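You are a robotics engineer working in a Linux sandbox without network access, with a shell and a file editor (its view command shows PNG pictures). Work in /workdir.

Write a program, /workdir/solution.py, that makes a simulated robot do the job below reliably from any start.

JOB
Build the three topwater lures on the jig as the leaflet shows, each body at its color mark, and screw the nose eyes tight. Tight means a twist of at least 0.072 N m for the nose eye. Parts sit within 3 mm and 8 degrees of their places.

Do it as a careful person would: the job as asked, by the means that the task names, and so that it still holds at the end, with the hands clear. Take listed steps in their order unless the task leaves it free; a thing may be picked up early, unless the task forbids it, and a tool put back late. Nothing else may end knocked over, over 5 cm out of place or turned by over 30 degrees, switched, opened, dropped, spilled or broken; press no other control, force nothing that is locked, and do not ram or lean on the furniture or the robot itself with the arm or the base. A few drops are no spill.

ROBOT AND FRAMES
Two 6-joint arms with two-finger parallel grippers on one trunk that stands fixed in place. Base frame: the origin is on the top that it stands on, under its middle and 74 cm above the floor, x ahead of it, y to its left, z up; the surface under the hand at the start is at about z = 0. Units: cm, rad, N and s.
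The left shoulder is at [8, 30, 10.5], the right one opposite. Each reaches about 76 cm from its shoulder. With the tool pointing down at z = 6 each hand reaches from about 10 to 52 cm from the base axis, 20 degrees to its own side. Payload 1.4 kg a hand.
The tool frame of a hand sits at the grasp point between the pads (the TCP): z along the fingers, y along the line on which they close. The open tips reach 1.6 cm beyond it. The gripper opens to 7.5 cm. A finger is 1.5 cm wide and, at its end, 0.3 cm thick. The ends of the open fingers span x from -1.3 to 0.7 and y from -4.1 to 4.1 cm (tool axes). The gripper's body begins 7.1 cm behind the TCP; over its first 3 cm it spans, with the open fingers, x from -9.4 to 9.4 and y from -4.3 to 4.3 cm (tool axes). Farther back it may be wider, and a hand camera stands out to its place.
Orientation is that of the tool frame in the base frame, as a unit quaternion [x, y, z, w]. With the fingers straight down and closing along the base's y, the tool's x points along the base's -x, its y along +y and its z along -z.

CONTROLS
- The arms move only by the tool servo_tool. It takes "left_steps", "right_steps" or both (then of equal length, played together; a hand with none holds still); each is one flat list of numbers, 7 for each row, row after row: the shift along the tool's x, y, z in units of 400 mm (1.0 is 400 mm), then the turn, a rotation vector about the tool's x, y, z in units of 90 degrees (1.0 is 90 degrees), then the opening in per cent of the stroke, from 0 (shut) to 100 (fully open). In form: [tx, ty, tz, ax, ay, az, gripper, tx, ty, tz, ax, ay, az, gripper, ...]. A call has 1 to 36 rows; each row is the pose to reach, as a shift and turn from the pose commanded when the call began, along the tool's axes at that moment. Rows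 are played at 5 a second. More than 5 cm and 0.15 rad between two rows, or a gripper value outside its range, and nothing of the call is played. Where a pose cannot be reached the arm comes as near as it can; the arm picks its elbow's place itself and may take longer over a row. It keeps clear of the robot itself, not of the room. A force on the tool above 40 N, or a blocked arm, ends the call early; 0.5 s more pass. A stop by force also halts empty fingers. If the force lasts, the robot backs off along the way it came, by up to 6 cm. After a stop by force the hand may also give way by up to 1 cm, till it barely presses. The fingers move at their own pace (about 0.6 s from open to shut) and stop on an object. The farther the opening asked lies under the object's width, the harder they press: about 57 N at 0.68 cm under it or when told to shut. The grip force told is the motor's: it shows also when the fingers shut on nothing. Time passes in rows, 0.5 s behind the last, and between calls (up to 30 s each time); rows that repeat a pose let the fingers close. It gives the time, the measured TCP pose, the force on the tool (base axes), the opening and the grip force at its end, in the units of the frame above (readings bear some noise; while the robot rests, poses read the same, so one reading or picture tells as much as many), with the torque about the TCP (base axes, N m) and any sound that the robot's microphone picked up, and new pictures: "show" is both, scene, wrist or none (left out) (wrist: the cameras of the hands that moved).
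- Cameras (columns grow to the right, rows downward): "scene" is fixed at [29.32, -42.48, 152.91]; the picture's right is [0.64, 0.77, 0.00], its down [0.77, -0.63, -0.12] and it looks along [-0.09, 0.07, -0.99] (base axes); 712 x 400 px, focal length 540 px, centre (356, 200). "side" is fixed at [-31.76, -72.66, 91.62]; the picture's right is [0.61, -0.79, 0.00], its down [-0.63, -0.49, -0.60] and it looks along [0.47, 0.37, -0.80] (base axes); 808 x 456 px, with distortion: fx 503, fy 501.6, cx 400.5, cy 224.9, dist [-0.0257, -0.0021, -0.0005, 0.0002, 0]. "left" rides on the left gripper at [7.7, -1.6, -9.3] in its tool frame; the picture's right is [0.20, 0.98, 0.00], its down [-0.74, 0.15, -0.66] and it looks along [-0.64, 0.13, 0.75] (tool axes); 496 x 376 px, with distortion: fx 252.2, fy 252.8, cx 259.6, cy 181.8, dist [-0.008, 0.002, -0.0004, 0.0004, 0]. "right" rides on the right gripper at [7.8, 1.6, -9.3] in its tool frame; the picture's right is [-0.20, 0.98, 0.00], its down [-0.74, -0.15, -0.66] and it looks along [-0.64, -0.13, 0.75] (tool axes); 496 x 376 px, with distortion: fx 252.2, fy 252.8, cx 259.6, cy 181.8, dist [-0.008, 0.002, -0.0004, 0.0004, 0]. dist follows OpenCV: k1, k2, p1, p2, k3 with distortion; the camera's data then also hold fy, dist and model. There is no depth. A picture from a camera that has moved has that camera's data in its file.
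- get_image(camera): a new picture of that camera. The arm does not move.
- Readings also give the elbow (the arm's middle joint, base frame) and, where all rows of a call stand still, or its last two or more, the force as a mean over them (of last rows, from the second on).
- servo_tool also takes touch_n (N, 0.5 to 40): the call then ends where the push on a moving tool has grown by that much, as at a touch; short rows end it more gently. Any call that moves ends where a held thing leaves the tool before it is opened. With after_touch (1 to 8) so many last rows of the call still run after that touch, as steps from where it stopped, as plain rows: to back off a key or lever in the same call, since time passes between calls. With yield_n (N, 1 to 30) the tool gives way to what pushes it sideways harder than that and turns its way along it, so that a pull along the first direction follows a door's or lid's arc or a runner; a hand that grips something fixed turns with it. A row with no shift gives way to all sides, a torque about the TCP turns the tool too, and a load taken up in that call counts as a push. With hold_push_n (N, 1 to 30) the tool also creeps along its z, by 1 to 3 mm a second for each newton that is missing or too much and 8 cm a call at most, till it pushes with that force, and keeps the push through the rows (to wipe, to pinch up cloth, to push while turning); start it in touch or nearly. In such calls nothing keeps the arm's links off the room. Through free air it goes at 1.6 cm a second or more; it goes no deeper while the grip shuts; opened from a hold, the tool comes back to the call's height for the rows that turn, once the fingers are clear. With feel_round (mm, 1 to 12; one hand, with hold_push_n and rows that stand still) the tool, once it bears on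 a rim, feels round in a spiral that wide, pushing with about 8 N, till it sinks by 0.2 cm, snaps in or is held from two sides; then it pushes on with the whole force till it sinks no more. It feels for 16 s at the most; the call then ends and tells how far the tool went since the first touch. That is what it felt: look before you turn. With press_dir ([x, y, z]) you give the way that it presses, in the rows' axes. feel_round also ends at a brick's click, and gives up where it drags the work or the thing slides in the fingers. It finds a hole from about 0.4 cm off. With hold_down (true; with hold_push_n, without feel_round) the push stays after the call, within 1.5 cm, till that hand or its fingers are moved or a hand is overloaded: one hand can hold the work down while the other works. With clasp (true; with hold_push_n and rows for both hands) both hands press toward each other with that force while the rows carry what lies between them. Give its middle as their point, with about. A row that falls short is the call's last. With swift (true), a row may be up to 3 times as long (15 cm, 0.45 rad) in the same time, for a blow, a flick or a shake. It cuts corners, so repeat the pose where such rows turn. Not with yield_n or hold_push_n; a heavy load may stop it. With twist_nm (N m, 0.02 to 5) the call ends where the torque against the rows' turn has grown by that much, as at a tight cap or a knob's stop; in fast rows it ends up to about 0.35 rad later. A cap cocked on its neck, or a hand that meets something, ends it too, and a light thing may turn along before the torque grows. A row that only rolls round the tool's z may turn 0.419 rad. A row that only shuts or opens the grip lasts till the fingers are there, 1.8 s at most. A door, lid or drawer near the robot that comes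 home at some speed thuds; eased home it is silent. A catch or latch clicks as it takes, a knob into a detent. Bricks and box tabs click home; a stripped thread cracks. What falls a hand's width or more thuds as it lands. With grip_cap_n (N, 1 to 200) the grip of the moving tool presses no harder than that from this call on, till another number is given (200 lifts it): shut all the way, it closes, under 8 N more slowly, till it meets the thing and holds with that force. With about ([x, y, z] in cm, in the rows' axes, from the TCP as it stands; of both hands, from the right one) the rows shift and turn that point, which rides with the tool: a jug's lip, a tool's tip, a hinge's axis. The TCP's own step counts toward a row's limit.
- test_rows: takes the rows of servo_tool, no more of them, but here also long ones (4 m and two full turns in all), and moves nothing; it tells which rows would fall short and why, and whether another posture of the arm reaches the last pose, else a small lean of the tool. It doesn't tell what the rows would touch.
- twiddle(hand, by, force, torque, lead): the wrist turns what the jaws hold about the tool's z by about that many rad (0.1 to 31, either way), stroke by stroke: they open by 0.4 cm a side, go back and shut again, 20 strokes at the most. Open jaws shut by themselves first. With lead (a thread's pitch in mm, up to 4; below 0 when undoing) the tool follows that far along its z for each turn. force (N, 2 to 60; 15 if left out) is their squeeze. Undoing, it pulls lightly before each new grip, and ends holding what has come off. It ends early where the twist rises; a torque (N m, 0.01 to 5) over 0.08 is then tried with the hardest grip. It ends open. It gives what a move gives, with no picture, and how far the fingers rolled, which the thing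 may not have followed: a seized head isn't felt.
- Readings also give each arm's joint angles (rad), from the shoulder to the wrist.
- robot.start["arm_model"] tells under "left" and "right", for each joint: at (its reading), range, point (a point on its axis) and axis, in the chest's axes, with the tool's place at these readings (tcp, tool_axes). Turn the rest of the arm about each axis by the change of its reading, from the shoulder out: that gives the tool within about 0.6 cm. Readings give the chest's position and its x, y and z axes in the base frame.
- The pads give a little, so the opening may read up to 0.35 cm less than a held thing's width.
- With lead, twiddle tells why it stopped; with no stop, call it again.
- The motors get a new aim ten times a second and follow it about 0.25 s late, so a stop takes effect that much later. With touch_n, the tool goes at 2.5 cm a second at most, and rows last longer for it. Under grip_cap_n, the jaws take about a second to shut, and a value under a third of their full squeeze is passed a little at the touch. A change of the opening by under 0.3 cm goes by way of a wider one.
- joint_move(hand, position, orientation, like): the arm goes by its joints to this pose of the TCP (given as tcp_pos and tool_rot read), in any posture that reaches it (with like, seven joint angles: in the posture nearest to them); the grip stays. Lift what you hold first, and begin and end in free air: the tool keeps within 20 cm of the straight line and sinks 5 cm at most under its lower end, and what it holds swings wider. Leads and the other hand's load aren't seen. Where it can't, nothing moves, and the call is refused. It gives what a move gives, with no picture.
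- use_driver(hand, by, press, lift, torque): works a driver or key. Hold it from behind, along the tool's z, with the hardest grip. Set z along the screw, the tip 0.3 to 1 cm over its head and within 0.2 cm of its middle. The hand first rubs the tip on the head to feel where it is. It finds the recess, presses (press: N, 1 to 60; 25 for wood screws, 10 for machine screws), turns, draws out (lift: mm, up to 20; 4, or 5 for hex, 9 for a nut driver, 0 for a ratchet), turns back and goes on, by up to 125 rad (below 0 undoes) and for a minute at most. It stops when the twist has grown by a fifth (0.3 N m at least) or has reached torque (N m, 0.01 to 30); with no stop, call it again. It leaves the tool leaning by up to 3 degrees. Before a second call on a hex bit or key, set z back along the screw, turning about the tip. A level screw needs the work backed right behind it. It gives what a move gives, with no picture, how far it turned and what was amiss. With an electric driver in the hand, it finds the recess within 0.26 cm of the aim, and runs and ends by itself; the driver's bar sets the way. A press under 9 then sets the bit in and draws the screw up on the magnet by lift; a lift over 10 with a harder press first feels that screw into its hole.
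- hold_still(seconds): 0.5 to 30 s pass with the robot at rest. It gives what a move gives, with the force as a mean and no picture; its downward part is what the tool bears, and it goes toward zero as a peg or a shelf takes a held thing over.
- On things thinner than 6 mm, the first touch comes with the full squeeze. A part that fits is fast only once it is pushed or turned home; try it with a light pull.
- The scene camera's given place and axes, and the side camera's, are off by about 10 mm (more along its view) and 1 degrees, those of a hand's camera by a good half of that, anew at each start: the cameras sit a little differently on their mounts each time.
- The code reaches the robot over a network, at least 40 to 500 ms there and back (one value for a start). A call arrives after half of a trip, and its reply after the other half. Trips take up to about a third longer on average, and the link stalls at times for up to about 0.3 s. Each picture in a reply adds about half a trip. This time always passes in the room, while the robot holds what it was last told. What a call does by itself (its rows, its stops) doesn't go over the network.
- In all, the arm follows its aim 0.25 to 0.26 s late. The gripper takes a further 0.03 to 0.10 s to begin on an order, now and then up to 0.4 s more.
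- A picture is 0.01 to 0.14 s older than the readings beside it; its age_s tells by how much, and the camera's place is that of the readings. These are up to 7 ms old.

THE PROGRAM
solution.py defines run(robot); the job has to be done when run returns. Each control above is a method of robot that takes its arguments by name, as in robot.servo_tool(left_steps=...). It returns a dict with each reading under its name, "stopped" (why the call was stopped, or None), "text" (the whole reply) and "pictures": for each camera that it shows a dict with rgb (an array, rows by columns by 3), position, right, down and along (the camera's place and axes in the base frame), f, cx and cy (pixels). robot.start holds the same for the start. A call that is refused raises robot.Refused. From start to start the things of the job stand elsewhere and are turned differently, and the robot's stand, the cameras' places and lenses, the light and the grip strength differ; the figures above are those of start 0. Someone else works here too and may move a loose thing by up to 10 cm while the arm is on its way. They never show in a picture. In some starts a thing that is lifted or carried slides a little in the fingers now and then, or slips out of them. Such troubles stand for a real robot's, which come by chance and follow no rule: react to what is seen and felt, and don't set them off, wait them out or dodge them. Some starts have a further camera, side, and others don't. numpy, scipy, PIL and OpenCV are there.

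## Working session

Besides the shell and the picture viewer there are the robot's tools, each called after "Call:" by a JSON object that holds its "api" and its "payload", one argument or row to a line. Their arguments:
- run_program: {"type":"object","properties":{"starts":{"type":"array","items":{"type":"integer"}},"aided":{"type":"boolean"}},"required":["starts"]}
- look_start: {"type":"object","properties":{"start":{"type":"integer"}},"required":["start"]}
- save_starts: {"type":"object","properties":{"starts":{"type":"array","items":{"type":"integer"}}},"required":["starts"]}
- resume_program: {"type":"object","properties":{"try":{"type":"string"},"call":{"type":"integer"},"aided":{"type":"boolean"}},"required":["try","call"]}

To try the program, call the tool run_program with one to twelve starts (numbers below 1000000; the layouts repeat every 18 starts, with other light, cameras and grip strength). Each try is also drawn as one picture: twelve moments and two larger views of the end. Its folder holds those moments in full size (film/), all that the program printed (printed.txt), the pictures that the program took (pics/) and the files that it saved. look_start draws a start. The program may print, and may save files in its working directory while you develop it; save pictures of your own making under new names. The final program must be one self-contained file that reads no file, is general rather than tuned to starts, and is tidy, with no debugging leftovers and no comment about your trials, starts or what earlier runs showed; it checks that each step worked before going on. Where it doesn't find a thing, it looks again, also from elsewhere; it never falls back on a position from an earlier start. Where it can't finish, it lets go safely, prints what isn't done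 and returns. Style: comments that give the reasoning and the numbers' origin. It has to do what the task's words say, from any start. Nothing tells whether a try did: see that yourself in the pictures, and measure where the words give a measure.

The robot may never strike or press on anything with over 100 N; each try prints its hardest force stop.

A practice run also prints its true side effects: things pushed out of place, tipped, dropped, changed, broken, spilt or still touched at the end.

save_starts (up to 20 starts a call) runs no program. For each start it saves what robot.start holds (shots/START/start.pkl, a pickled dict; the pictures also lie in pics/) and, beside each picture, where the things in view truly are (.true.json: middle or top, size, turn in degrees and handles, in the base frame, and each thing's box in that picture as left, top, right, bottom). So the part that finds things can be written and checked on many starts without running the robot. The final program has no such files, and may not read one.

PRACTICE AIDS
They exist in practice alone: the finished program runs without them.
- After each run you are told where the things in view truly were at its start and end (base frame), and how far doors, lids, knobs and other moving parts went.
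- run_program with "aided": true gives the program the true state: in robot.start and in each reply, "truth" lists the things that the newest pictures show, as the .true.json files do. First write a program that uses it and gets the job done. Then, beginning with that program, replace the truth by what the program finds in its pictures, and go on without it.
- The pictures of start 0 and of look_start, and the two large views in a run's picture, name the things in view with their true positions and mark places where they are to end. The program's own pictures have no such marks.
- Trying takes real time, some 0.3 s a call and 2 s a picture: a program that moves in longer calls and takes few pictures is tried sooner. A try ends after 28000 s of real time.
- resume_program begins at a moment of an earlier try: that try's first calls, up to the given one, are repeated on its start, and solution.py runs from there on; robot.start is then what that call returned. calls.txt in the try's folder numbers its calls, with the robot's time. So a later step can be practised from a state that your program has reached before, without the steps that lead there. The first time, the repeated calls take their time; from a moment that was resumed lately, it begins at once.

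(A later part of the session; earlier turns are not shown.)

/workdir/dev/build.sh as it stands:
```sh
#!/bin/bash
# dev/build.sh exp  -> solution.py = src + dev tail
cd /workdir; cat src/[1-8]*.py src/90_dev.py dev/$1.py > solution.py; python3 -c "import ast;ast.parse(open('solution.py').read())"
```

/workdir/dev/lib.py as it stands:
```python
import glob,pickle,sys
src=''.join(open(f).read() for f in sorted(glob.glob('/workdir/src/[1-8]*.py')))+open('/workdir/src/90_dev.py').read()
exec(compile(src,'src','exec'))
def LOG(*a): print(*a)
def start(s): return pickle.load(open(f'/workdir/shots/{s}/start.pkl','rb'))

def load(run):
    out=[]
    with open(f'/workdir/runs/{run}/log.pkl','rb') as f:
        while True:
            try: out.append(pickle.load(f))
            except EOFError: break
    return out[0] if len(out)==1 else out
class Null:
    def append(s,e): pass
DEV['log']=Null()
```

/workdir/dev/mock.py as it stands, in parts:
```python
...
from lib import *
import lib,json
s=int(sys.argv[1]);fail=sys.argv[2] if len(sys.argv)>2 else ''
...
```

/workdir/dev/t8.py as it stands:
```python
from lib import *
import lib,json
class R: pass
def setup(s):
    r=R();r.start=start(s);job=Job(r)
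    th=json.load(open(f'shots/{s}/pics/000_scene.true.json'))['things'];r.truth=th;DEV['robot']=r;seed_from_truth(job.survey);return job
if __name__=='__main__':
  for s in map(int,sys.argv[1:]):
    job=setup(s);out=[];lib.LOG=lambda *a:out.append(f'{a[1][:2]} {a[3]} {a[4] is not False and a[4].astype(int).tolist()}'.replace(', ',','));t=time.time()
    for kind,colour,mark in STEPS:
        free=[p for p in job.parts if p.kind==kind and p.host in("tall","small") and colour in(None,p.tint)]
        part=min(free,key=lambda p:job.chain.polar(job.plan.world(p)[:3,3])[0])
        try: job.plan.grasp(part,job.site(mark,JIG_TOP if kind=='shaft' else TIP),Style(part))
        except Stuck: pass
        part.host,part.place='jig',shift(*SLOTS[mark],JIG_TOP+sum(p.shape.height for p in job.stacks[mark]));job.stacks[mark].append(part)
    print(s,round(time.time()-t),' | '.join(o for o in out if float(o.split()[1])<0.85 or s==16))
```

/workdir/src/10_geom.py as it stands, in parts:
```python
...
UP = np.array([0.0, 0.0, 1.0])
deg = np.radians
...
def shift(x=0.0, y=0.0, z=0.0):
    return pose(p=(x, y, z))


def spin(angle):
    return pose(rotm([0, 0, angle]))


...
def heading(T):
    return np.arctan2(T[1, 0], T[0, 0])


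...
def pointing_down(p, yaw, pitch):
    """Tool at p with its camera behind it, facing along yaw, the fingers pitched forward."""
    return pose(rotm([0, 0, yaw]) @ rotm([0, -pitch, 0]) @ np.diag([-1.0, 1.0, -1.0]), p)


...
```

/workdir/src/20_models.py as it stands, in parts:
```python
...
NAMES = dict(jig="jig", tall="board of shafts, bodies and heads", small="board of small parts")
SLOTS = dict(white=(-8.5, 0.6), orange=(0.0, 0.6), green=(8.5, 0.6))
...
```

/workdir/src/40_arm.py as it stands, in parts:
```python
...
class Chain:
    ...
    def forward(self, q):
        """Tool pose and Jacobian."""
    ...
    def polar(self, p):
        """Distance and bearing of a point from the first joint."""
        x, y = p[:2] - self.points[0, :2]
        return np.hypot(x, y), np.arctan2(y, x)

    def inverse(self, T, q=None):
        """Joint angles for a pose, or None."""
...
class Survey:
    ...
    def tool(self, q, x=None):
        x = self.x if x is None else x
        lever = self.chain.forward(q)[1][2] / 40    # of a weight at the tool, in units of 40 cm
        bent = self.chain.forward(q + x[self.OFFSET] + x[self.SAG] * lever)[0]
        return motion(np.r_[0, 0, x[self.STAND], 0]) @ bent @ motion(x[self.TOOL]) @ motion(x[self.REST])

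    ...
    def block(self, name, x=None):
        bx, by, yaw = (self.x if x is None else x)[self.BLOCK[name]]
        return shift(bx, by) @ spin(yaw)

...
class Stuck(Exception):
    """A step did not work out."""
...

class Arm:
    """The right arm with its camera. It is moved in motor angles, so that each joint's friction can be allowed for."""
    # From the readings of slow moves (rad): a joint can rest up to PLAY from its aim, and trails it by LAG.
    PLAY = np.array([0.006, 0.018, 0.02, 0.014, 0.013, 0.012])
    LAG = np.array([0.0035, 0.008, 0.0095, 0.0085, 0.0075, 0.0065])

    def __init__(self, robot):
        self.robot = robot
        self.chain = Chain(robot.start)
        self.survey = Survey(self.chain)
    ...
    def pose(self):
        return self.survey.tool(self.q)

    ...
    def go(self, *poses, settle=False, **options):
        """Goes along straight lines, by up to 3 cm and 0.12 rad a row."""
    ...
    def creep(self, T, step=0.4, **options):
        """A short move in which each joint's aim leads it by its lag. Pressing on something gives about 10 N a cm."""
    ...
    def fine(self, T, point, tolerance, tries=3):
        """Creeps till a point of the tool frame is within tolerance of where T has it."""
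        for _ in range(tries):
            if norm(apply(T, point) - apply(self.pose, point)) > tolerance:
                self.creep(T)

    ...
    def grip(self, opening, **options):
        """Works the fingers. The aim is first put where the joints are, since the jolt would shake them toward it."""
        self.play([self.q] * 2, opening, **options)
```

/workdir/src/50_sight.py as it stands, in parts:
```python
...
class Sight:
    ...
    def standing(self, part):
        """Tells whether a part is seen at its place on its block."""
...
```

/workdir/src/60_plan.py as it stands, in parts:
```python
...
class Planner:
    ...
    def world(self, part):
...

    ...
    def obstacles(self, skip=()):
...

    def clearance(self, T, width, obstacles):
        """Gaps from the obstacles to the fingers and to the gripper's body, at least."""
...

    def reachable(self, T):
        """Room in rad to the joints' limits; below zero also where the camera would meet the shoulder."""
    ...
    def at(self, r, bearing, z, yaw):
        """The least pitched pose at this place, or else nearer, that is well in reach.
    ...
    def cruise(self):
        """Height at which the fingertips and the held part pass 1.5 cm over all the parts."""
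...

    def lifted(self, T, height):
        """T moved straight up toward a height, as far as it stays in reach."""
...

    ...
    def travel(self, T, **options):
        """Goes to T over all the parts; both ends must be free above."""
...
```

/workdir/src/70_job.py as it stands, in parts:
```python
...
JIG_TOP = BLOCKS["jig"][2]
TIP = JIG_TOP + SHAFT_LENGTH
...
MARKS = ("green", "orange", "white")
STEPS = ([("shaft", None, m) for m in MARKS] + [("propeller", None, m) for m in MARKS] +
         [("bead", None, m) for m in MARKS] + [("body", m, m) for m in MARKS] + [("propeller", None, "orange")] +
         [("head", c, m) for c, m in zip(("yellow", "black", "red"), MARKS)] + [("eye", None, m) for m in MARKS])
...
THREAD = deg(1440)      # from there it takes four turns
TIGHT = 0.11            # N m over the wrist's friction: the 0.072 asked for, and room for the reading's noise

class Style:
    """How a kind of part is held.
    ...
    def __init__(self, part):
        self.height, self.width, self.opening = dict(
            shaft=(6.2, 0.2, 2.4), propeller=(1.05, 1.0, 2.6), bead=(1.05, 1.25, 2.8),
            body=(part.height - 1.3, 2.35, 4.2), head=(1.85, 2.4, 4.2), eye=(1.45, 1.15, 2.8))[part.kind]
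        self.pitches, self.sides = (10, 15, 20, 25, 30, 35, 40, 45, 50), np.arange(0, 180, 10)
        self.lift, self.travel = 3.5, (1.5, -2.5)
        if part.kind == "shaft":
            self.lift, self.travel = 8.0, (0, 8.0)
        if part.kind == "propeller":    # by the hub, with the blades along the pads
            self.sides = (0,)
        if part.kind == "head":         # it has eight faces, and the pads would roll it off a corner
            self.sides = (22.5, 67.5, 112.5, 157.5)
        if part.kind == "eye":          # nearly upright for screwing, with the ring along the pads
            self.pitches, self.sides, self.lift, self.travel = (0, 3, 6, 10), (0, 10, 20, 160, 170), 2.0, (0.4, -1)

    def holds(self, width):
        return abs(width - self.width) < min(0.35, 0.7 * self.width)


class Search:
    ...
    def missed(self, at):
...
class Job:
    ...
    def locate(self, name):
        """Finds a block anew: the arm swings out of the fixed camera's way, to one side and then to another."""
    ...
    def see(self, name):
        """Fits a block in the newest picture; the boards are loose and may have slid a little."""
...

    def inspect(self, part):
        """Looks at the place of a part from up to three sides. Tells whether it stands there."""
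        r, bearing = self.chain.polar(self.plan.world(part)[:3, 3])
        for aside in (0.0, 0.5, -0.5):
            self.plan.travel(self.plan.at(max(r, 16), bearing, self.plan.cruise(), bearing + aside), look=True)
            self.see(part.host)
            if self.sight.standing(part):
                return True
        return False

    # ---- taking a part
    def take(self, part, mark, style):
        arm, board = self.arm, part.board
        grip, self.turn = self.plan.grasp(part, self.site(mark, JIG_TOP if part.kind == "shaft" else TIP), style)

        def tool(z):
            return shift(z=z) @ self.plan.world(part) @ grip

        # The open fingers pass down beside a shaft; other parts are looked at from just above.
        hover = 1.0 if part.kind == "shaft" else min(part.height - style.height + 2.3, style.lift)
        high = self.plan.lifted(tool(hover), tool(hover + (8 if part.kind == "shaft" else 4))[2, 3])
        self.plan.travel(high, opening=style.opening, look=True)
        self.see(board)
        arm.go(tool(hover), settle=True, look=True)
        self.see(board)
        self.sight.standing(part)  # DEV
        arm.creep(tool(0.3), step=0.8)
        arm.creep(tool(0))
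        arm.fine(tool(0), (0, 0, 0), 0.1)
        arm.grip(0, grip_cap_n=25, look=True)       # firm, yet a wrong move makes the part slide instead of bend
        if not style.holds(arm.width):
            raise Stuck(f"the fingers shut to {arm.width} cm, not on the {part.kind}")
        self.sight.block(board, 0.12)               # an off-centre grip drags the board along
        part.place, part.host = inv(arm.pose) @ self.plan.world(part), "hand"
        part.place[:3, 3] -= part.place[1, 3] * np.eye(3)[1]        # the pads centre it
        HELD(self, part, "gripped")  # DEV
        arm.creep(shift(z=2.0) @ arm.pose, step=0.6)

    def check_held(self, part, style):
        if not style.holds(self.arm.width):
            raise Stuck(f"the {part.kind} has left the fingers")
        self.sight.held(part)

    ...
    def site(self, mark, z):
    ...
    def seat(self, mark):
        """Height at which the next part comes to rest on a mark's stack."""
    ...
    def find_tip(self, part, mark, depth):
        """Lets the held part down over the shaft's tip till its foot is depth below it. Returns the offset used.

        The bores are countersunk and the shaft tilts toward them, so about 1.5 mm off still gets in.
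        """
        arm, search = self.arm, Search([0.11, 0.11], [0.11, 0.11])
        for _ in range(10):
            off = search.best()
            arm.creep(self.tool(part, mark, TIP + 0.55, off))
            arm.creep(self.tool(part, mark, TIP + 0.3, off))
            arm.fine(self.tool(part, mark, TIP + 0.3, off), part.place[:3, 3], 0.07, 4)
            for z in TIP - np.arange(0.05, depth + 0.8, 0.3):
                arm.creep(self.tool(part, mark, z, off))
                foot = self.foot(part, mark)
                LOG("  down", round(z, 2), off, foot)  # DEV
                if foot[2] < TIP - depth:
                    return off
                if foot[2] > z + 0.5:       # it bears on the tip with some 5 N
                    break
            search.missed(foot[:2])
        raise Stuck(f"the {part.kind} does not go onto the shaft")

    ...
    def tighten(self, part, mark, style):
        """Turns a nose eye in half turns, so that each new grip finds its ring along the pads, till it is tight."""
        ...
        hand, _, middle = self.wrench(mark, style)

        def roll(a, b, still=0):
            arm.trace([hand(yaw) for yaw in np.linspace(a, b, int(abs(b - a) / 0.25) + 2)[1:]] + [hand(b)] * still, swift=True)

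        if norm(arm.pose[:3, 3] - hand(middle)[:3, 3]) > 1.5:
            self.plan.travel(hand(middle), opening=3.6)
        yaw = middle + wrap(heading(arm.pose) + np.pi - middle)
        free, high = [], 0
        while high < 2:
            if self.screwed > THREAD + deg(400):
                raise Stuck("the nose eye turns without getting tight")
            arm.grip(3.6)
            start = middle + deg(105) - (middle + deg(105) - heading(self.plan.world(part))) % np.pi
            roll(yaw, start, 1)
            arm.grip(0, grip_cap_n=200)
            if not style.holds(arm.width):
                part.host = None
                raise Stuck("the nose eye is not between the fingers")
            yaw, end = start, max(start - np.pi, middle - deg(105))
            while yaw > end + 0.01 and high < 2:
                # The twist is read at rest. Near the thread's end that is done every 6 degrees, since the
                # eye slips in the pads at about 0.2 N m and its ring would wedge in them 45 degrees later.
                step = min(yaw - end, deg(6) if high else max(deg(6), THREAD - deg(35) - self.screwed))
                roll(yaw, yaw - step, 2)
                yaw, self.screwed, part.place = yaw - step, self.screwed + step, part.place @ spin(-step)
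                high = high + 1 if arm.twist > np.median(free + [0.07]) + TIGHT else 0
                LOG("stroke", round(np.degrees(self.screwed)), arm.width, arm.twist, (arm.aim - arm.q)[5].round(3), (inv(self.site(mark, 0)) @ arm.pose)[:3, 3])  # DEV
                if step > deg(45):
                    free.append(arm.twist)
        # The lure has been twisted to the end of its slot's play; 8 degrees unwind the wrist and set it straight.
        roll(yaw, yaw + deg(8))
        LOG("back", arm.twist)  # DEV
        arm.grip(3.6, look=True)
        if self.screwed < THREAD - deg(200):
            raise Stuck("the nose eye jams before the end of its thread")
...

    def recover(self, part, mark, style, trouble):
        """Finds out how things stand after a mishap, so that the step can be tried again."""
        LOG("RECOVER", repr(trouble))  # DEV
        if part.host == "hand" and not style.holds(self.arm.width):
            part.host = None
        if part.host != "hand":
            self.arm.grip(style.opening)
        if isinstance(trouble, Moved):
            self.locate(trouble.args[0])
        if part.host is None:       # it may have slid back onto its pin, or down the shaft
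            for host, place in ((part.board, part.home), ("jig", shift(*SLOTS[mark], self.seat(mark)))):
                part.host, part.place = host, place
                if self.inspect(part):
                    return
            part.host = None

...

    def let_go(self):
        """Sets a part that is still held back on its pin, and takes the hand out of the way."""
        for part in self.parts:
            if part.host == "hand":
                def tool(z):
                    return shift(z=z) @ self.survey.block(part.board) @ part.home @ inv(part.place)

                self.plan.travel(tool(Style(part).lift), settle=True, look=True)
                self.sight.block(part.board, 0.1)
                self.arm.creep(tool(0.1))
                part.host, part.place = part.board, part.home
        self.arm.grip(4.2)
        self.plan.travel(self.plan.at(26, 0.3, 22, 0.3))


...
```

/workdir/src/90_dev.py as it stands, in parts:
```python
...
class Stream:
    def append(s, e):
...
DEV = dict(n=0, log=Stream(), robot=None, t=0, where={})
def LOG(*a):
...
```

```bash
cd /workdir; python3 - <<'E'
def sub(f,a,b):
    s=open(f).read(); assert s.count(a)==1,(f,a,s.count(a)); open(f,'w').write(s.replace(a,b))
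J='src/70_job.py'
sub(J,'head=(1.85, 2.4, 4.2), eye=(1.45, 1.15, 2.8))','head=(1.85, 2.4, 4.2), eye=(1.65, 1.17, 2.8))')
sub(J,'propeller=(1.05, 1.0, 2.6)','propeller=(1.05, 1.02, 2.6)')
sub(J,'''    def holds(self, width):
        return abs(width - self.width) < min(0.35, 0.7 * self.width)
''','''    def fits(self, width):
        """Whether the fingers have shut on the right thing; an empty pedestal reads 0.84."""
        return abs(width - self.width) < max(0.09, 0.11 * self.width)

    def empty(self, width):
        return width < 0.45 * self.width
''')
sub(J,'''    def inspect(self, part):
        """Looks at the place of a part from up to three sides. Tells whether it stands there."""
        r, bearing = self.chain.polar(self.plan.world(part)[:3, 3])
        for aside in (0.0, 0.5, -0.5):
            self.plan.travel(self.plan.at(max(r, 16), bearing, self.plan.cruise(), bearing + aside), look=True)
            self.see(part.host)
            if self.sight.standing(part):
                return True
        return False
''','''    def inspect(self, part):
        """Looks for a part that was not seen in its place from three other sides."""
        r, bearing = self.chain.polar(self.plan.world(part)[:3, 3])
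        for aside in (0.0, 0.5, -0.5):
            self.plan.travel(self.plan.at(max(r - 5, 15), bearing, self.plan.cruise(), bearing + aside), look=True)
            self.see(part.host)
            if self.sight.standing(part):
                return
        raise Missing(f"a {part.kind} is not where it should be on the {NAMES[part.host]}")
''')
sub('src/40_arm.py','''class Arm:
''','''class Missing(Stuck):
    """A part is not in its place, so that trying again is of no use."""


class Arm:
''')
sub(J,'''        high = self.plan.lifted(tool(hover), tool(hover + (8 if part.kind == "shaft" else 4))[2, 3])
        self.plan.travel(high, opening=style.opening, look=True)
        self.see(board)
        arm.go(tool(hover), settle=True, look=True)
        self.see(board)
        self.sight.standing(part)  # DEV
        arm.creep(tool(0.3), step=0.8)
        arm.creep(tool(0))
        arm.fine(tool(0), (0, 0, 0), 0.1)
        arm.grip(0, grip_cap_n=25, look=True)       # firm, yet a wrong move makes the part slide instead of bend
        if not style.holds(arm.width):
            raise Stuck(f"the fingers shut to {arm.width} cm, not on the {part.kind}")
        self.sight.block(board, 0.12)               # an off-centre grip drags the board along
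''','''
        def approach():
            high = self.plan.lifted(tool(hover), tool(hover + (8 if part.kind == "shaft" else 4))[2, 3])
            self.plan.travel(high, opening=style.opening, look=True)
            self.see(board)
            arm.go(tool(hover), settle=True, look=True)
            self.see(board)

        approach()
        if not self.sight.standing(part):
            self.inspect(part)
            approach()
        arm.creep(tool(0.3), step=0.8)
        arm.creep(tool(0))
        arm.fine(tool(0), (0, 0, 0), 0.1)
        arm.grip(0, grip_cap_n=25, look=True)       # firm, yet a wrong move makes the part slide instead of bend
        if not style.fits(arm.width):
            raise Stuck(f"the fingers shut to {arm.width} cm, not on the {part.kind}")
        self.sight.block(board, 0.12)               # an off-centre grip drags the board along
        LOG("grip error", (inv(tool(0)) @ arm.pose)[:3, 3])  # DEV
        if abs(arm.pose[2, 3] - tool(0)[2, 3]) > (0.2 if part.kind == "eye" else 0.4):
            raise Stuck(f"the {part.kind} is gripped too high or too low")
''')
sub(J,'''        if not style.holds(self.arm.width):
            raise Stuck(f"the {part.kind} has left the fingers")''','''        if style.empty(self.arm.width):
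            raise Stuck(f"the {part.kind} has left the fingers")''')
sub(J,'''            for z in TIP - np.arange(0.05, depth + 0.8, 0.3):
                arm.creep(self.tool(part, mark, z, off))
                foot = self.foot(part, mark)
                LOG("  down", round(z, 2), off, foot)  # DEV
                if foot[2] < TIP - depth:
                    return off
                if foot[2] > z + 0.5:       # it bears on the tip with some 5 N
                    break
            search.missed(foot[:2])
''','''            feet = []
            for z in TIP - np.arange(0.05, depth + 0.35, 0.26):
                arm.creep(self.tool(part, mark, z, off))
                feet.append(self.foot(part, mark))
                LOG("  down", round(z, 2), off, feet[-1])  # DEV
                if feet[-1][2] < TIP - depth:
                    return off
                if feet[-1][2] > z + 0.33:      # it bears on the tip; more push would tip it in the pads
                    break
            search.missed(feet[0][:2])          # after the first touch the shaft leans along
''')
sub(J,'''            if not style.holds(arm.width):
                part.host = None
                raise Stuck("the nose eye is not between the fingers")
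''','''            if style.empty(arm.width):
                raise Missing("a nose eye has come off its shaft")
''')
sub(J,'''        free, high = [], 0
        while high < 2:
''','''        free, extra, tight = [0.06], [0.0], False      # the twist while it runs freely, and what exceeds that
        while not tight:
''')
sub(J,'''            while yaw > end + 0.01 and high < 2:''','''            while yaw > end + 0.01 and not tight:''')
sub(J,'''deg(6) if high else max(deg(6), THREAD - deg(35) - self.screwed))''','''deg(6) if extra[-1] > TIGHT else max(deg(6), THREAD - deg(35) - self.screwed))''')
sub(J,'''                high = high + 1 if arm.twist > np.median(free + [0.07]) + TIGHT else 0
''','''                extra.append(arm.twist - np.median(free))
                tight = np.mean(extra[-2:]) > TIGHT and min(extra[-2:]) > 0.6 * TIGHT
''')
sub(J,'''TIGHT = 0.11            # N m over the wrist's friction: the 0.072 asked for, and room for the reading's noise''',
'''TIGHT = 0.12            # N m over the wrist's friction: the 0.072 asked for, and room for the reading's noise of 0.02''')
s=open(J).read()
a=s.index('    def recover(self'); b=s.index('    def let_go(self')
s=s[:a]+'''    def choose(self, kind, colour, mark):
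        """The nearest free part. Far propellers take a pitched hand, so they go to the marks that have room for it."""
        def distance(T):
            return self.chain.polar(T[:3, 3])[0]

        free = [p for p in self.parts if p.kind == kind and p.host == p.board and colour in (None, p.tint)]
        roomy = distance(self.site(mark, 0)) > min(distance(self.site(m, 0)) for m in MARKS)
        return (max if kind == "propeller" and roomy else min)(free, key=lambda p: distance(self.plan.world(p)))

    def recover(self, part, mark, style, trouble):
        """Brings the hand and what is known up to date after a mishap, so that the step can be tried again."""
        LOG("RECOVER", repr(trouble))  # DEV
        if part.host == "hand" and style.empty(self.arm.width):
            # It may have slid down the shaft or back onto its pin; the next look there tells.
            if norm(self.foot(part, mark)[:2]) < 1:
                part.host, part.place = "jig", shift(*SLOTS[mark], self.seat(mark)) @ spin(self.turn)
            else:
                part.host, part.place = part.board, part.home
        if part.host != "hand":
            self.arm.grip(style.opening, look=True)
        if isinstance(trouble, Moved):
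            self.locate(trouble.args[0])

    def step(self, kind, colour, mark):
        part = self.choose(kind, colour, mark)
        style, trouble, self.screwed = Style(part), None, 0.0
        self.arm.aim_known = False      # the rounding of some twenty calls' rows has added up in the aim
        for _ in range(6):
            try:
                if trouble:
                    self.recover(part, mark, style, trouble)
                if part.host == part.board:
                    self.take(part, mark, style)
                if part.host == "hand":
                    (self.insert if kind == "shaft" else self.thread)(part, mark, style)
                if kind == "eye":
                    self.tighten(part, mark, style)
                else:
                    self.sight.block("jig")
                    if not self.sight.standing(part):
                        self.inspect(part)
                self.stacks[mark].append(part)
                return
            except Missing:
                raise
            except Stuck as mishap:
                trouble = mishap
        raise trouble

'''+s[b:]
open(J,'w').write(s)
E
grep -n "holds" src/*.py dev/mock.py
python3 - <<'E'
s=open('/workdir/dev/t8.py').read()
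s=s.replace('''        free=[p for p in job.parts if p.kind==kind and p.host in("tall","small") and colour in(None,p.tint)]
        part=min(free,key=lambda p:job.chain.polar(job.plan.world(p)[:3,3])[0])
        try: job.plan''','''        part=job.choose(kind,colour,mark)
        try: kind in os.environ.get('K',kind) and job.plan''').replace('import lib,json','import lib,json,os').replace('<0.85 or s==16','<1.85')
open('/workdir/dev/t8.py','w').write(s)
E
time K=propeller,eye dev/py dev/t8.py $(seq 0 17)
```

```text
0 12 pr 1.02 [15,-95,-40] | pr 1.07 [10,-95,-20] | pr 1.07 [10,-95,10] | pr 0.82 [10,-95,-20] | ey 0.62 [0,-75,-40] | ey 0.62 [0,-75,-20] | ey 0.62 [0,-75,10]
1 12 pr 0.99 [20,-71,-40] | pr 1.04 [15,-71,-20] | pr 1.08 [10,-71,10] | pr 0.82 [10,-71,-20] | ey 0.63 [0,-51,-40] | ey 0.62 [0,-51,-20] | ey 0.62 [0,-51,10]
2 13 pr 1.06 [10,-95,-40] | pr 1.08 [10,-95,-20] | pr 1.07 [10,-95,10] | pr 0.82 [10,-95,-20] | ey 0.62 [0,-75,-40] | ey 0.62 [0,-75,-20] | ey 0.62 [0,-75,10]
3 12 pr 0.91 [25,-99,-40] | pr 1.05 [10,-99,-20] | pr 1.04 [10,-99,10] | pr 0.81 [10,-99,-20] | ey 0.62 [0,-79,-40] | ey 0.61 [0,-79,-20] | ey 0.61 [0,-79,10]
4 12 pr 0.93 [20,-118,-40] | pr 1.0 [10,-118,-20] | pr 1.01 [10,-118,10] | pr 0.81 [10,-118,-20] | ey 0.61 [0,-98,-40] | ey 0.61 [0,-98,-20] | ey 0.61 [0,-98,10]
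5 13 pr 1.03 [10,-121,-40] | pr 1.04 [10,-121,-20] | pr 1.03 [10,-121,10] | pr 0.81 [10,-121,-20] | ey 0.61 [0,-101,-40] | ey 0.61 [0,-101,-20] | ey 0.61 [0,-101,10]
6 10 pr 0.94 [20,-108,-40] | pr 1.01 [10,-108,-20] | pr 1.02 [10,-108,10] | pr 0.81 [10,-108,-20] | ey 0.61 [0,-88,-40] | ey 0.61 [0,-88,-20] | ey 0.61 [0,-88,10]
7 9 pr 1.06 [10,-79,-40] | pr 1.08 [10,-79,-20] | pr 1.07 [10,-79,10] | pr 0.82 [10,-79,-20] | ey 0.62 [0,-69,-40] | ey 0.62 [0,-59,-20] | ey 0.62 [0,-59,10]
8 12 pr 0.99 [20,-72,-30] | pr 1.05 [15,-72,-10] | pr 1.09 [10,-72,10] | pr 0.82 [10,-72,-10] | ey 0.62 [0,-62,-30] | ey 0.62 [0,-52,-10] | ey 0.63 [0,-52,10]
9 11 pr 1.04 [10,-110,-40] | pr 1.05 [10,-110,-20] | pr 1.04 [10,-110,10] | pr 0.81 [10,-110,-20] | ey 0.61 [0,-110,-40] | ey 0.61 [0,-90,-20] | ey 0.61 [0,-90,10]
10 12 pr 0.95 [20,-100,-40] | pr 1.04 [10,-100,-20] | pr 1.03 [10,-100,10] | pr 0.81 [10,-100,-20] | ey 0.61 [0,-80,-40] | ey 0.61 [0,-80,-20] | ey 0.61 [0,-80,10]
11 11 pr 0.96 [20,-97,-40] | pr 1.05 [10,-97,-20] | pr 1.04 [10,-97,10] | pr 0.81 [10,-97,-20] | ey 0.62 [0,-77,-40] | ey 0.61 [0,-77,-20] | ey 0.61 [0,-77,10]
12 12 pr 0.99 [20,-70,-40] | pr 1.04 [15,-70,-20] | pr 1.08 [10,-70,10] | pr 0.82 [10,-70,-20] | ey 0.62 [0,-50,-40] | ey 0.62 [0,-50,-20] | ey 0.62 [0,-50,10]
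13 12 pr 1.07 [10,-84,-30] | pr 1.08 [10,-84,-10] | pr 1.08 [10,-84,10] | pr 0.81 [10,-84,-10] | ey 0.62 [0,-64,-30] | ey 0.62 [0,-64,-10] | ey 0.62 [0,-64,10]
14 13 pr 0.84 [30,-107,-40] | pr 0.96 [15,-107,-20] | pr 1.01 [10,-107,10] | pr 0.81 [10,-107,-20] | ey 0.61 [0,-87,-40] | ey 0.61 [0,-87,-20] | ey 0.6 [0,-107,10]
15 11 pr 1.1 [10,-59,-40] | pr 1.11 [10,-59,-20] | pr 1.11 [10,-59,10] | pr 0.82 [10,-59,-20] | ey 0.62 [0,-59,-40] | ey 0.62 [0,-59,-20] | ey 0.62 [0,-69,10]
16 15 pr 1.0 [10,135,5] | pr 0.84 [30,135,-5] | pr 0.99 [10,135,-15] | pr 0.19 [25,135,-5] | ey 0.6 [0,115,5] | ey 0.6 [0,115,-5] | ey 0.58 [3,115,-15]
17 10 pr 1.1 [10,-56,-40] | pr 1.11 [10,-56,-20] | pr 1.11 [10,-56,10] | pr 0.82 [10,-56,-20] | ey 0.62 [0,-46,-40] | ey 0.62 [0,-66,-20] | ey 0.62 [0,-76,10]
real	3m33.453s
user	3m20.610s
sys	0m0.378s
```

```bash
cd /workdir; grep "grasp" runs/018_start34/log.txt; cat > dev/t11.py <<'E'
from t8 import *
job=setup(16)
print([ (m,np.round(job.chain.polar(job.site(m,0)[:3,3]),2)) for m in MARKS])
print([np.round(job.chain.polar(job.plan.world(p)[:3,3]),2) for p in job.parts if p.kind=='propeller'], np.degrees(heading(job.survey.block('small'))))
for kind,colour,mark in STEPS:
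    part=job.choose(kind,colour,mark)
    if kind=='propeller':
        print(mark,np.round(job.chain.polar(job.plan.world(part)[:3,3]),2)); st=Style(part); ob=job.plan.obstacles(skip=[part])
        for pitch in (10,15,20,25,30):
            row=[]
            for a in (0,np.pi):
                g=pointing_down(UP*st.height,a,deg(pitch))
                row+=[np.round(job.plan.clearance(shift(z=z)@job.plan.world(part)@g,st.opening,ob)+(job.plan.reachable(shift(z=z)@job.plan.world(part)@g),),2) for z in (0,3.5)]
            print(pitch,row)
    part.host,part.place='jig',shift(*SLOTS[mark],JIG_TOP+sum(p.shape.height for p in job.stacks[mark]));job.stacks[mark].append(part)
E
dev/py dev/t11.py
```

```text
[4] grasp shaft brass 1.02 [ 15. -18. -16.]
[22] grasp shaft brass 0.93 [25. -8. -7.]
[40] grasp shaft brass 0.79 [40. -7. -6.]
[57] grasp propeller None 1.01 [ 10. 134.   4.]
[78] grasp propeller None 0.86 [ 30. 134.  -6.]
[103] grasp propeller None 0.99 [ 10. 135. -15.]
[129] grasp bead red 1.1 [10. 44.  4.]
[150] grasp bead red 1.11 [10. 65. -5.]
[170] grasp bead red 1.11 [ 10.  75. -15.]
[190] grasp body green 0.85 [35. -7.  5.]
[211] grasp body orange 1.11 [ 10. -27.  -5.]
[235] grasp body white 1.02 [ 20. -27. -15.]
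[257] grasp propeller None 0.18 [ 25. 135.  -5.]
[281] grasp head yellow 0.96 [ 20. -24.   5.]
[305] grasp head black 0.73 [45. 21. -5.]
[328] grasp head red 1.05 [ 10. -24. -15.]
[350] grasp eye brass 0.6 [  0. 115.   5.]
[417] grasp eye brass 0.61 [  0. 115.  -5.]
[484] grasp eye brass 0.58 [  3. 115. -15.]
[('green', array([18.91,  0.16])), ('orange', array([24.84, -0.12])), ('white', array([31.95, -0.28]))]
[array([24.34,  1.17]), array([18.64,  1.29]), array([27.61,  1.4 ]), array([22.74,  1.56])] 135.0
green [18.64  1.29]
10 [array([2.5 , 2.23, 0.55]), array([4.2 , 4.59, 0.44]), array([2.97, 0.84, 0.07]), array([4.43, 0.85, 0.07])]
15 [array([2.66, 3.14, 0.54]), array([4.16, 4.68, 0.45]), array([ 3.38, -0.24, -0.01]), array([ 4.42, -0.11, -0.01])]
20 [array([2.78, 2.59, 0.55]), array([4.  , 5.25, 0.46]), array([ 3.69, -0.83, -0.09]), array([ 4.4 , -0.66, -0.09])]
25 [array([2.86, 2.08, 0.55]), array([3.88, 5.25, 0.47]), array([ 3.56, -1.87, -0.17]), array([ 4.37, -2.07, -0.17])]
30 [array([2.91, 1.59, 0.57]), array([4.06, 4.55, 0.47]), array([ 3.39, -2.31, -0.25]), array([ 4.31, -2.06, -0.25])]
orange [27.61  1.4 ]
10 [array([-0.03, -1.5 ,  0.64]), array([ 0.1 , -1.59,  0.5 ]), array([ 2.5 , -2.28, -0.07]), array([ 3.58, -1.68, -0.07])]
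15 [array([ 0.71, -0.98,  0.69]), array([ 0.69, -0.9 ,  0.55]), array([ 2.53, -3.06, -0.12]), array([ 2.77, -1.68, -0.12])]
20 [array([ 1.22, -0.37,  0.73]), array([1.8 , 0.1 , 0.59]), array([ 2.07, -3.8 , -0.18]), array([ 2.63, -1.68, -0.18])]
25 [array([1.66, 0.68, 0.78]), array([1.9 , 0.85, 0.63]), array([ 1.47, -4.18, -0.24]), array([ 1.69, -1.68, -0.23])]
30 [array([2.04, 1.08, 0.8 ]), array([2.67, 1.3 , 0.67]), array([ 0.97, -4.18, -0.3 ]), array([ 1.42, -2.12, -0.29])]
white [24.34  1.17]
10 [array([4.03, 2.23, 0.61]), array([4.2 , 4.59, 0.46]), array([2.97, 0.84, 0.18]), array([4.43, 0.85, 0.18])]
15 [array([4.23, 3.14, 0.63]), array([4.83, 4.68, 0.48]), array([ 3.38, -0.24,  0.11]), array([ 4.68, -0.11,  0.11])]
20 [array([4.32, 2.59, 0.65]), array([4.92, 5.25, 0.5 ]), array([ 3.69, -0.83,  0.04]), array([ 4.89, -0.66,  0.05])]
25 [array([4.28, 2.08, 0.66]), array([4.96, 5.25, 0.51]), array([ 3.62, -1.68, -0.02]), array([ 5.02, -1.68, -0.02])]
30 [array([3.88, 1.59, 0.66]), array([4.96, 4.55, 0.51]), array([ 3.55, -1.81, -0.1 ]), array([ 4.99, -1.68, -0.09])]
orange [22.74  1.56]
10 [array([-0.03, -1.5 ,  0.66]), array([ 0.1 , -1.59,  0.51]), array([ 2.88, -4.89, -0.22]), array([ 3.58, -4.8 , -0.22])]
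15 [array([ 0.57, -0.98,  0.64]), array([ 0.69, -0.9 ,  0.56]), array([ 2.49, -5.65, -0.28]), array([ 2.77, -5.9 , -0.28])]
20 [array([ 1.11, -0.37,  0.62]), array([1.8, 0.1, 0.6]), array([ 2.02, -6.19, -0.34]), array([ 2.63, -6.02, -0.33])]
25 [array([1.58, 0.68, 0.61]), array([1.9 , 0.85, 0.61]), array([ 1.47, -6.62, -0.4 ]), array([ 1.69, -6.62, -0.39])]
30 [array([1.99, 1.08, 0.61]), array([2.67, 1.3 , 0.59]), array([ 0.95, -6.62, -0.45]), array([ 1.42, -6.62, -0.45])]
```

```bash
cd /workdir; cat dev/mock.py; (time dev/py dev/mock.py 3 2>&1 | grep -v "down\|stroke\|poke\|turn\|grasp\|home\|started\|back" | tail -30) 2>&1
```

```text
"""kinematic mock: dev/py dev/mock.py start [fail]"""
from lib import *
import lib,json
s=int(sys.argv[1]);fail=sys.argv[2] if len(sys.argv)>2 else ''
class Refused(Exception): pass
class R:
    Refused=Refused
    def __init__(r):
        r.start=start(s);r.ch=Chain(r.start);r.q=np.array(r.start['right_joint angles'])[Chain.MOVING];r.w=7.5;r.t=0;r.n=0
        r.truth=json.load(open(f'shots/{s}/pics/000_scene.true.json'))['things']
    def reply(r):
        T=r.ch.forward(r.q)[0];j=JOB[0];r.n+=1;DEV['t']=round(r.t)
        return {'right_tool_rot':Rotation.from_matrix(T[:3,:3]).as_quat(),'right_tcp_pos':T[:3,3],'right_joint angles':np.insert(r.q,2,0),'right_width':r.w,'right_moment':[0,0,0.07+0.2*(j.screwed>deg(1445))],'stopped':None,'text':''}
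    def servo_tool(r,right_steps,show,swift=False,**kw):
        rows=np.reshape(right_steps,(-1,7));assert 1<=len(rows)<=36;T0=last=r.ch.forward(r.q)[0];k=3 if swift else 1
        for row in rows:
            T=T0@motion(row[:6]*np.r_[[40]*3,[np.pi/2]*3]);w=six(inv(last)@T);last=T
            if norm(w[:3])>5*k or norm(w[3:])>.15*k: raise Refused(str(w))
            r.q=r.ch.inverse(T,r.q)
            if r.ch.room(r.q)<0: print('LIMIT',r.q)
        r.w=rows[-1,6]*.075 or W[0];r.t+=.2*len(rows)+1
        if fail=='drop' and r.n%97==96: r.w=0
        return r.reply()
    def joint_move(r,hand,position,orientation):
        r.q=r.ch.inverse(pose(Rotation.from_quat(orientation).as_matrix(),position),r.q);return r.reply()
    def get_image(r,camera): return r.start
JOB=[];W=[0];r=R();DEV['robot']=r
oi=Job.__init__
def init(j,rb): oi(j,rb);JOB.append(j)
Job.__init__=init
os_=Style.__init__
def si(st,p): os_(st,p);W[0]=st.width
Style.__init__=si
cnt=[0]
def block(si,name,slack=0):
    seed_from_truth(si.survey);cnt[0]+=1
    return not(fail=='moved' and cnt[0]%23 in(11,12))
Sight.block=block;Sight.held=lambda*a:None;Sight.standing=lambda*a:True
if fail=='giveup': Job.find_tip=lambda*a:(_ for _ in()).throw(Stuck('no'))
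lib.HELD=lambda*a:0
lib.LOG=lambda*a:print(*a) if a[0] in('RECOVER','GAVE UP','NO RETREAT','started','back','turn') else 0
run(r);print(s,'calls',r.n,'t',r.t)
RECOVER Stuck('the propeller is gripped too high or too low')
RECOVER Stuck('the propeller is gripped too high or too low')
RECOVER Stuck('the propeller is gripped too high or too low')
RECOVER Stuck('the propeller is gripped too high or too low')
RECOVER Stuck('the propeller is gripped too high or too low')
RECOVER Stuck('the propeller is gripped too high or too low')
RECOVER Stuck('the propeller is gripped too high or too low')
RECOVER Stuck('the propeller is gripped too high or too low')
GAVE UP the propeller is gripped too high or too low
Stopped: the propeller is gripped too high or too low. Not done: propeller at orange, propeller at white, bead at green, bead at orange, bead at white, body at green, body at orange, body at white, propeller at orange, head at green, head at orange, head at white, eye at green, eye at orange, eye at white
3 calls 174 t 353.9999999999997

real	0m49.901s
user	0m46.929s
sys	0m1.325s
```

```bash
cd /workdir; python3 - <<'E'
s=open('dev/mock.py').read()
s=s.replace("r.w=7.5;r.t=0","r.a=r.q;r.w=7.5;r.t=0").replace("T0=last=r.ch.forward(r.q)[0]","T0=last=r.ch.forward(r.a)[0]").replace("            r.q=r.ch.inverse(T,r.q)\n","            r.a=r.ch.inverse(T,r.a);r.q=np.clip(r.q,r.a-Arm.LAG,r.a+Arm.LAG)\n").replace("        r.q=r.ch.inverse(pose(","        r.a=r.q=r.ch.inverse(pose(")
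open('dev/mock.py','w').write(s)
E
(dev/py dev/mock.py 3 > /tmp/m1.txt 2>&1 & dev/py dev/mock.py 16 drop > /tmp/m2.txt 2>&1; wait); grep -v "^turn" /tmp/m1.txt | tail -20; grep -v "^turn" /tmp/m2.txt | tail
```

```text
started [90.884  0.   ] [-0.034  0.04  13.511] 0.07
back 0.27
started [87.862  0.5  ] [-0.067 -0.071 13.51 ] 0.07
back 0.27
started [87.486  1.   ] [ 0.049 -0.194 13.496] 0.07
back 0.27
3 calls 463 t 997.9999999999984
started [85.578  0.   ] [ 0.051 -0.056 13.517] 0.07
back 0.27
started [91.738  0.   ] [ 0.03  -0.055 13.515] 0.07
back 0.27
started [91.246  0.5  ] [ 0.086  0.047 13.499] 0.07
back 0.27
16 calls 479 t 1031.999999999999
```

```bash
cd /workdir; dev/build.sh full
```

```text
(no output)
```

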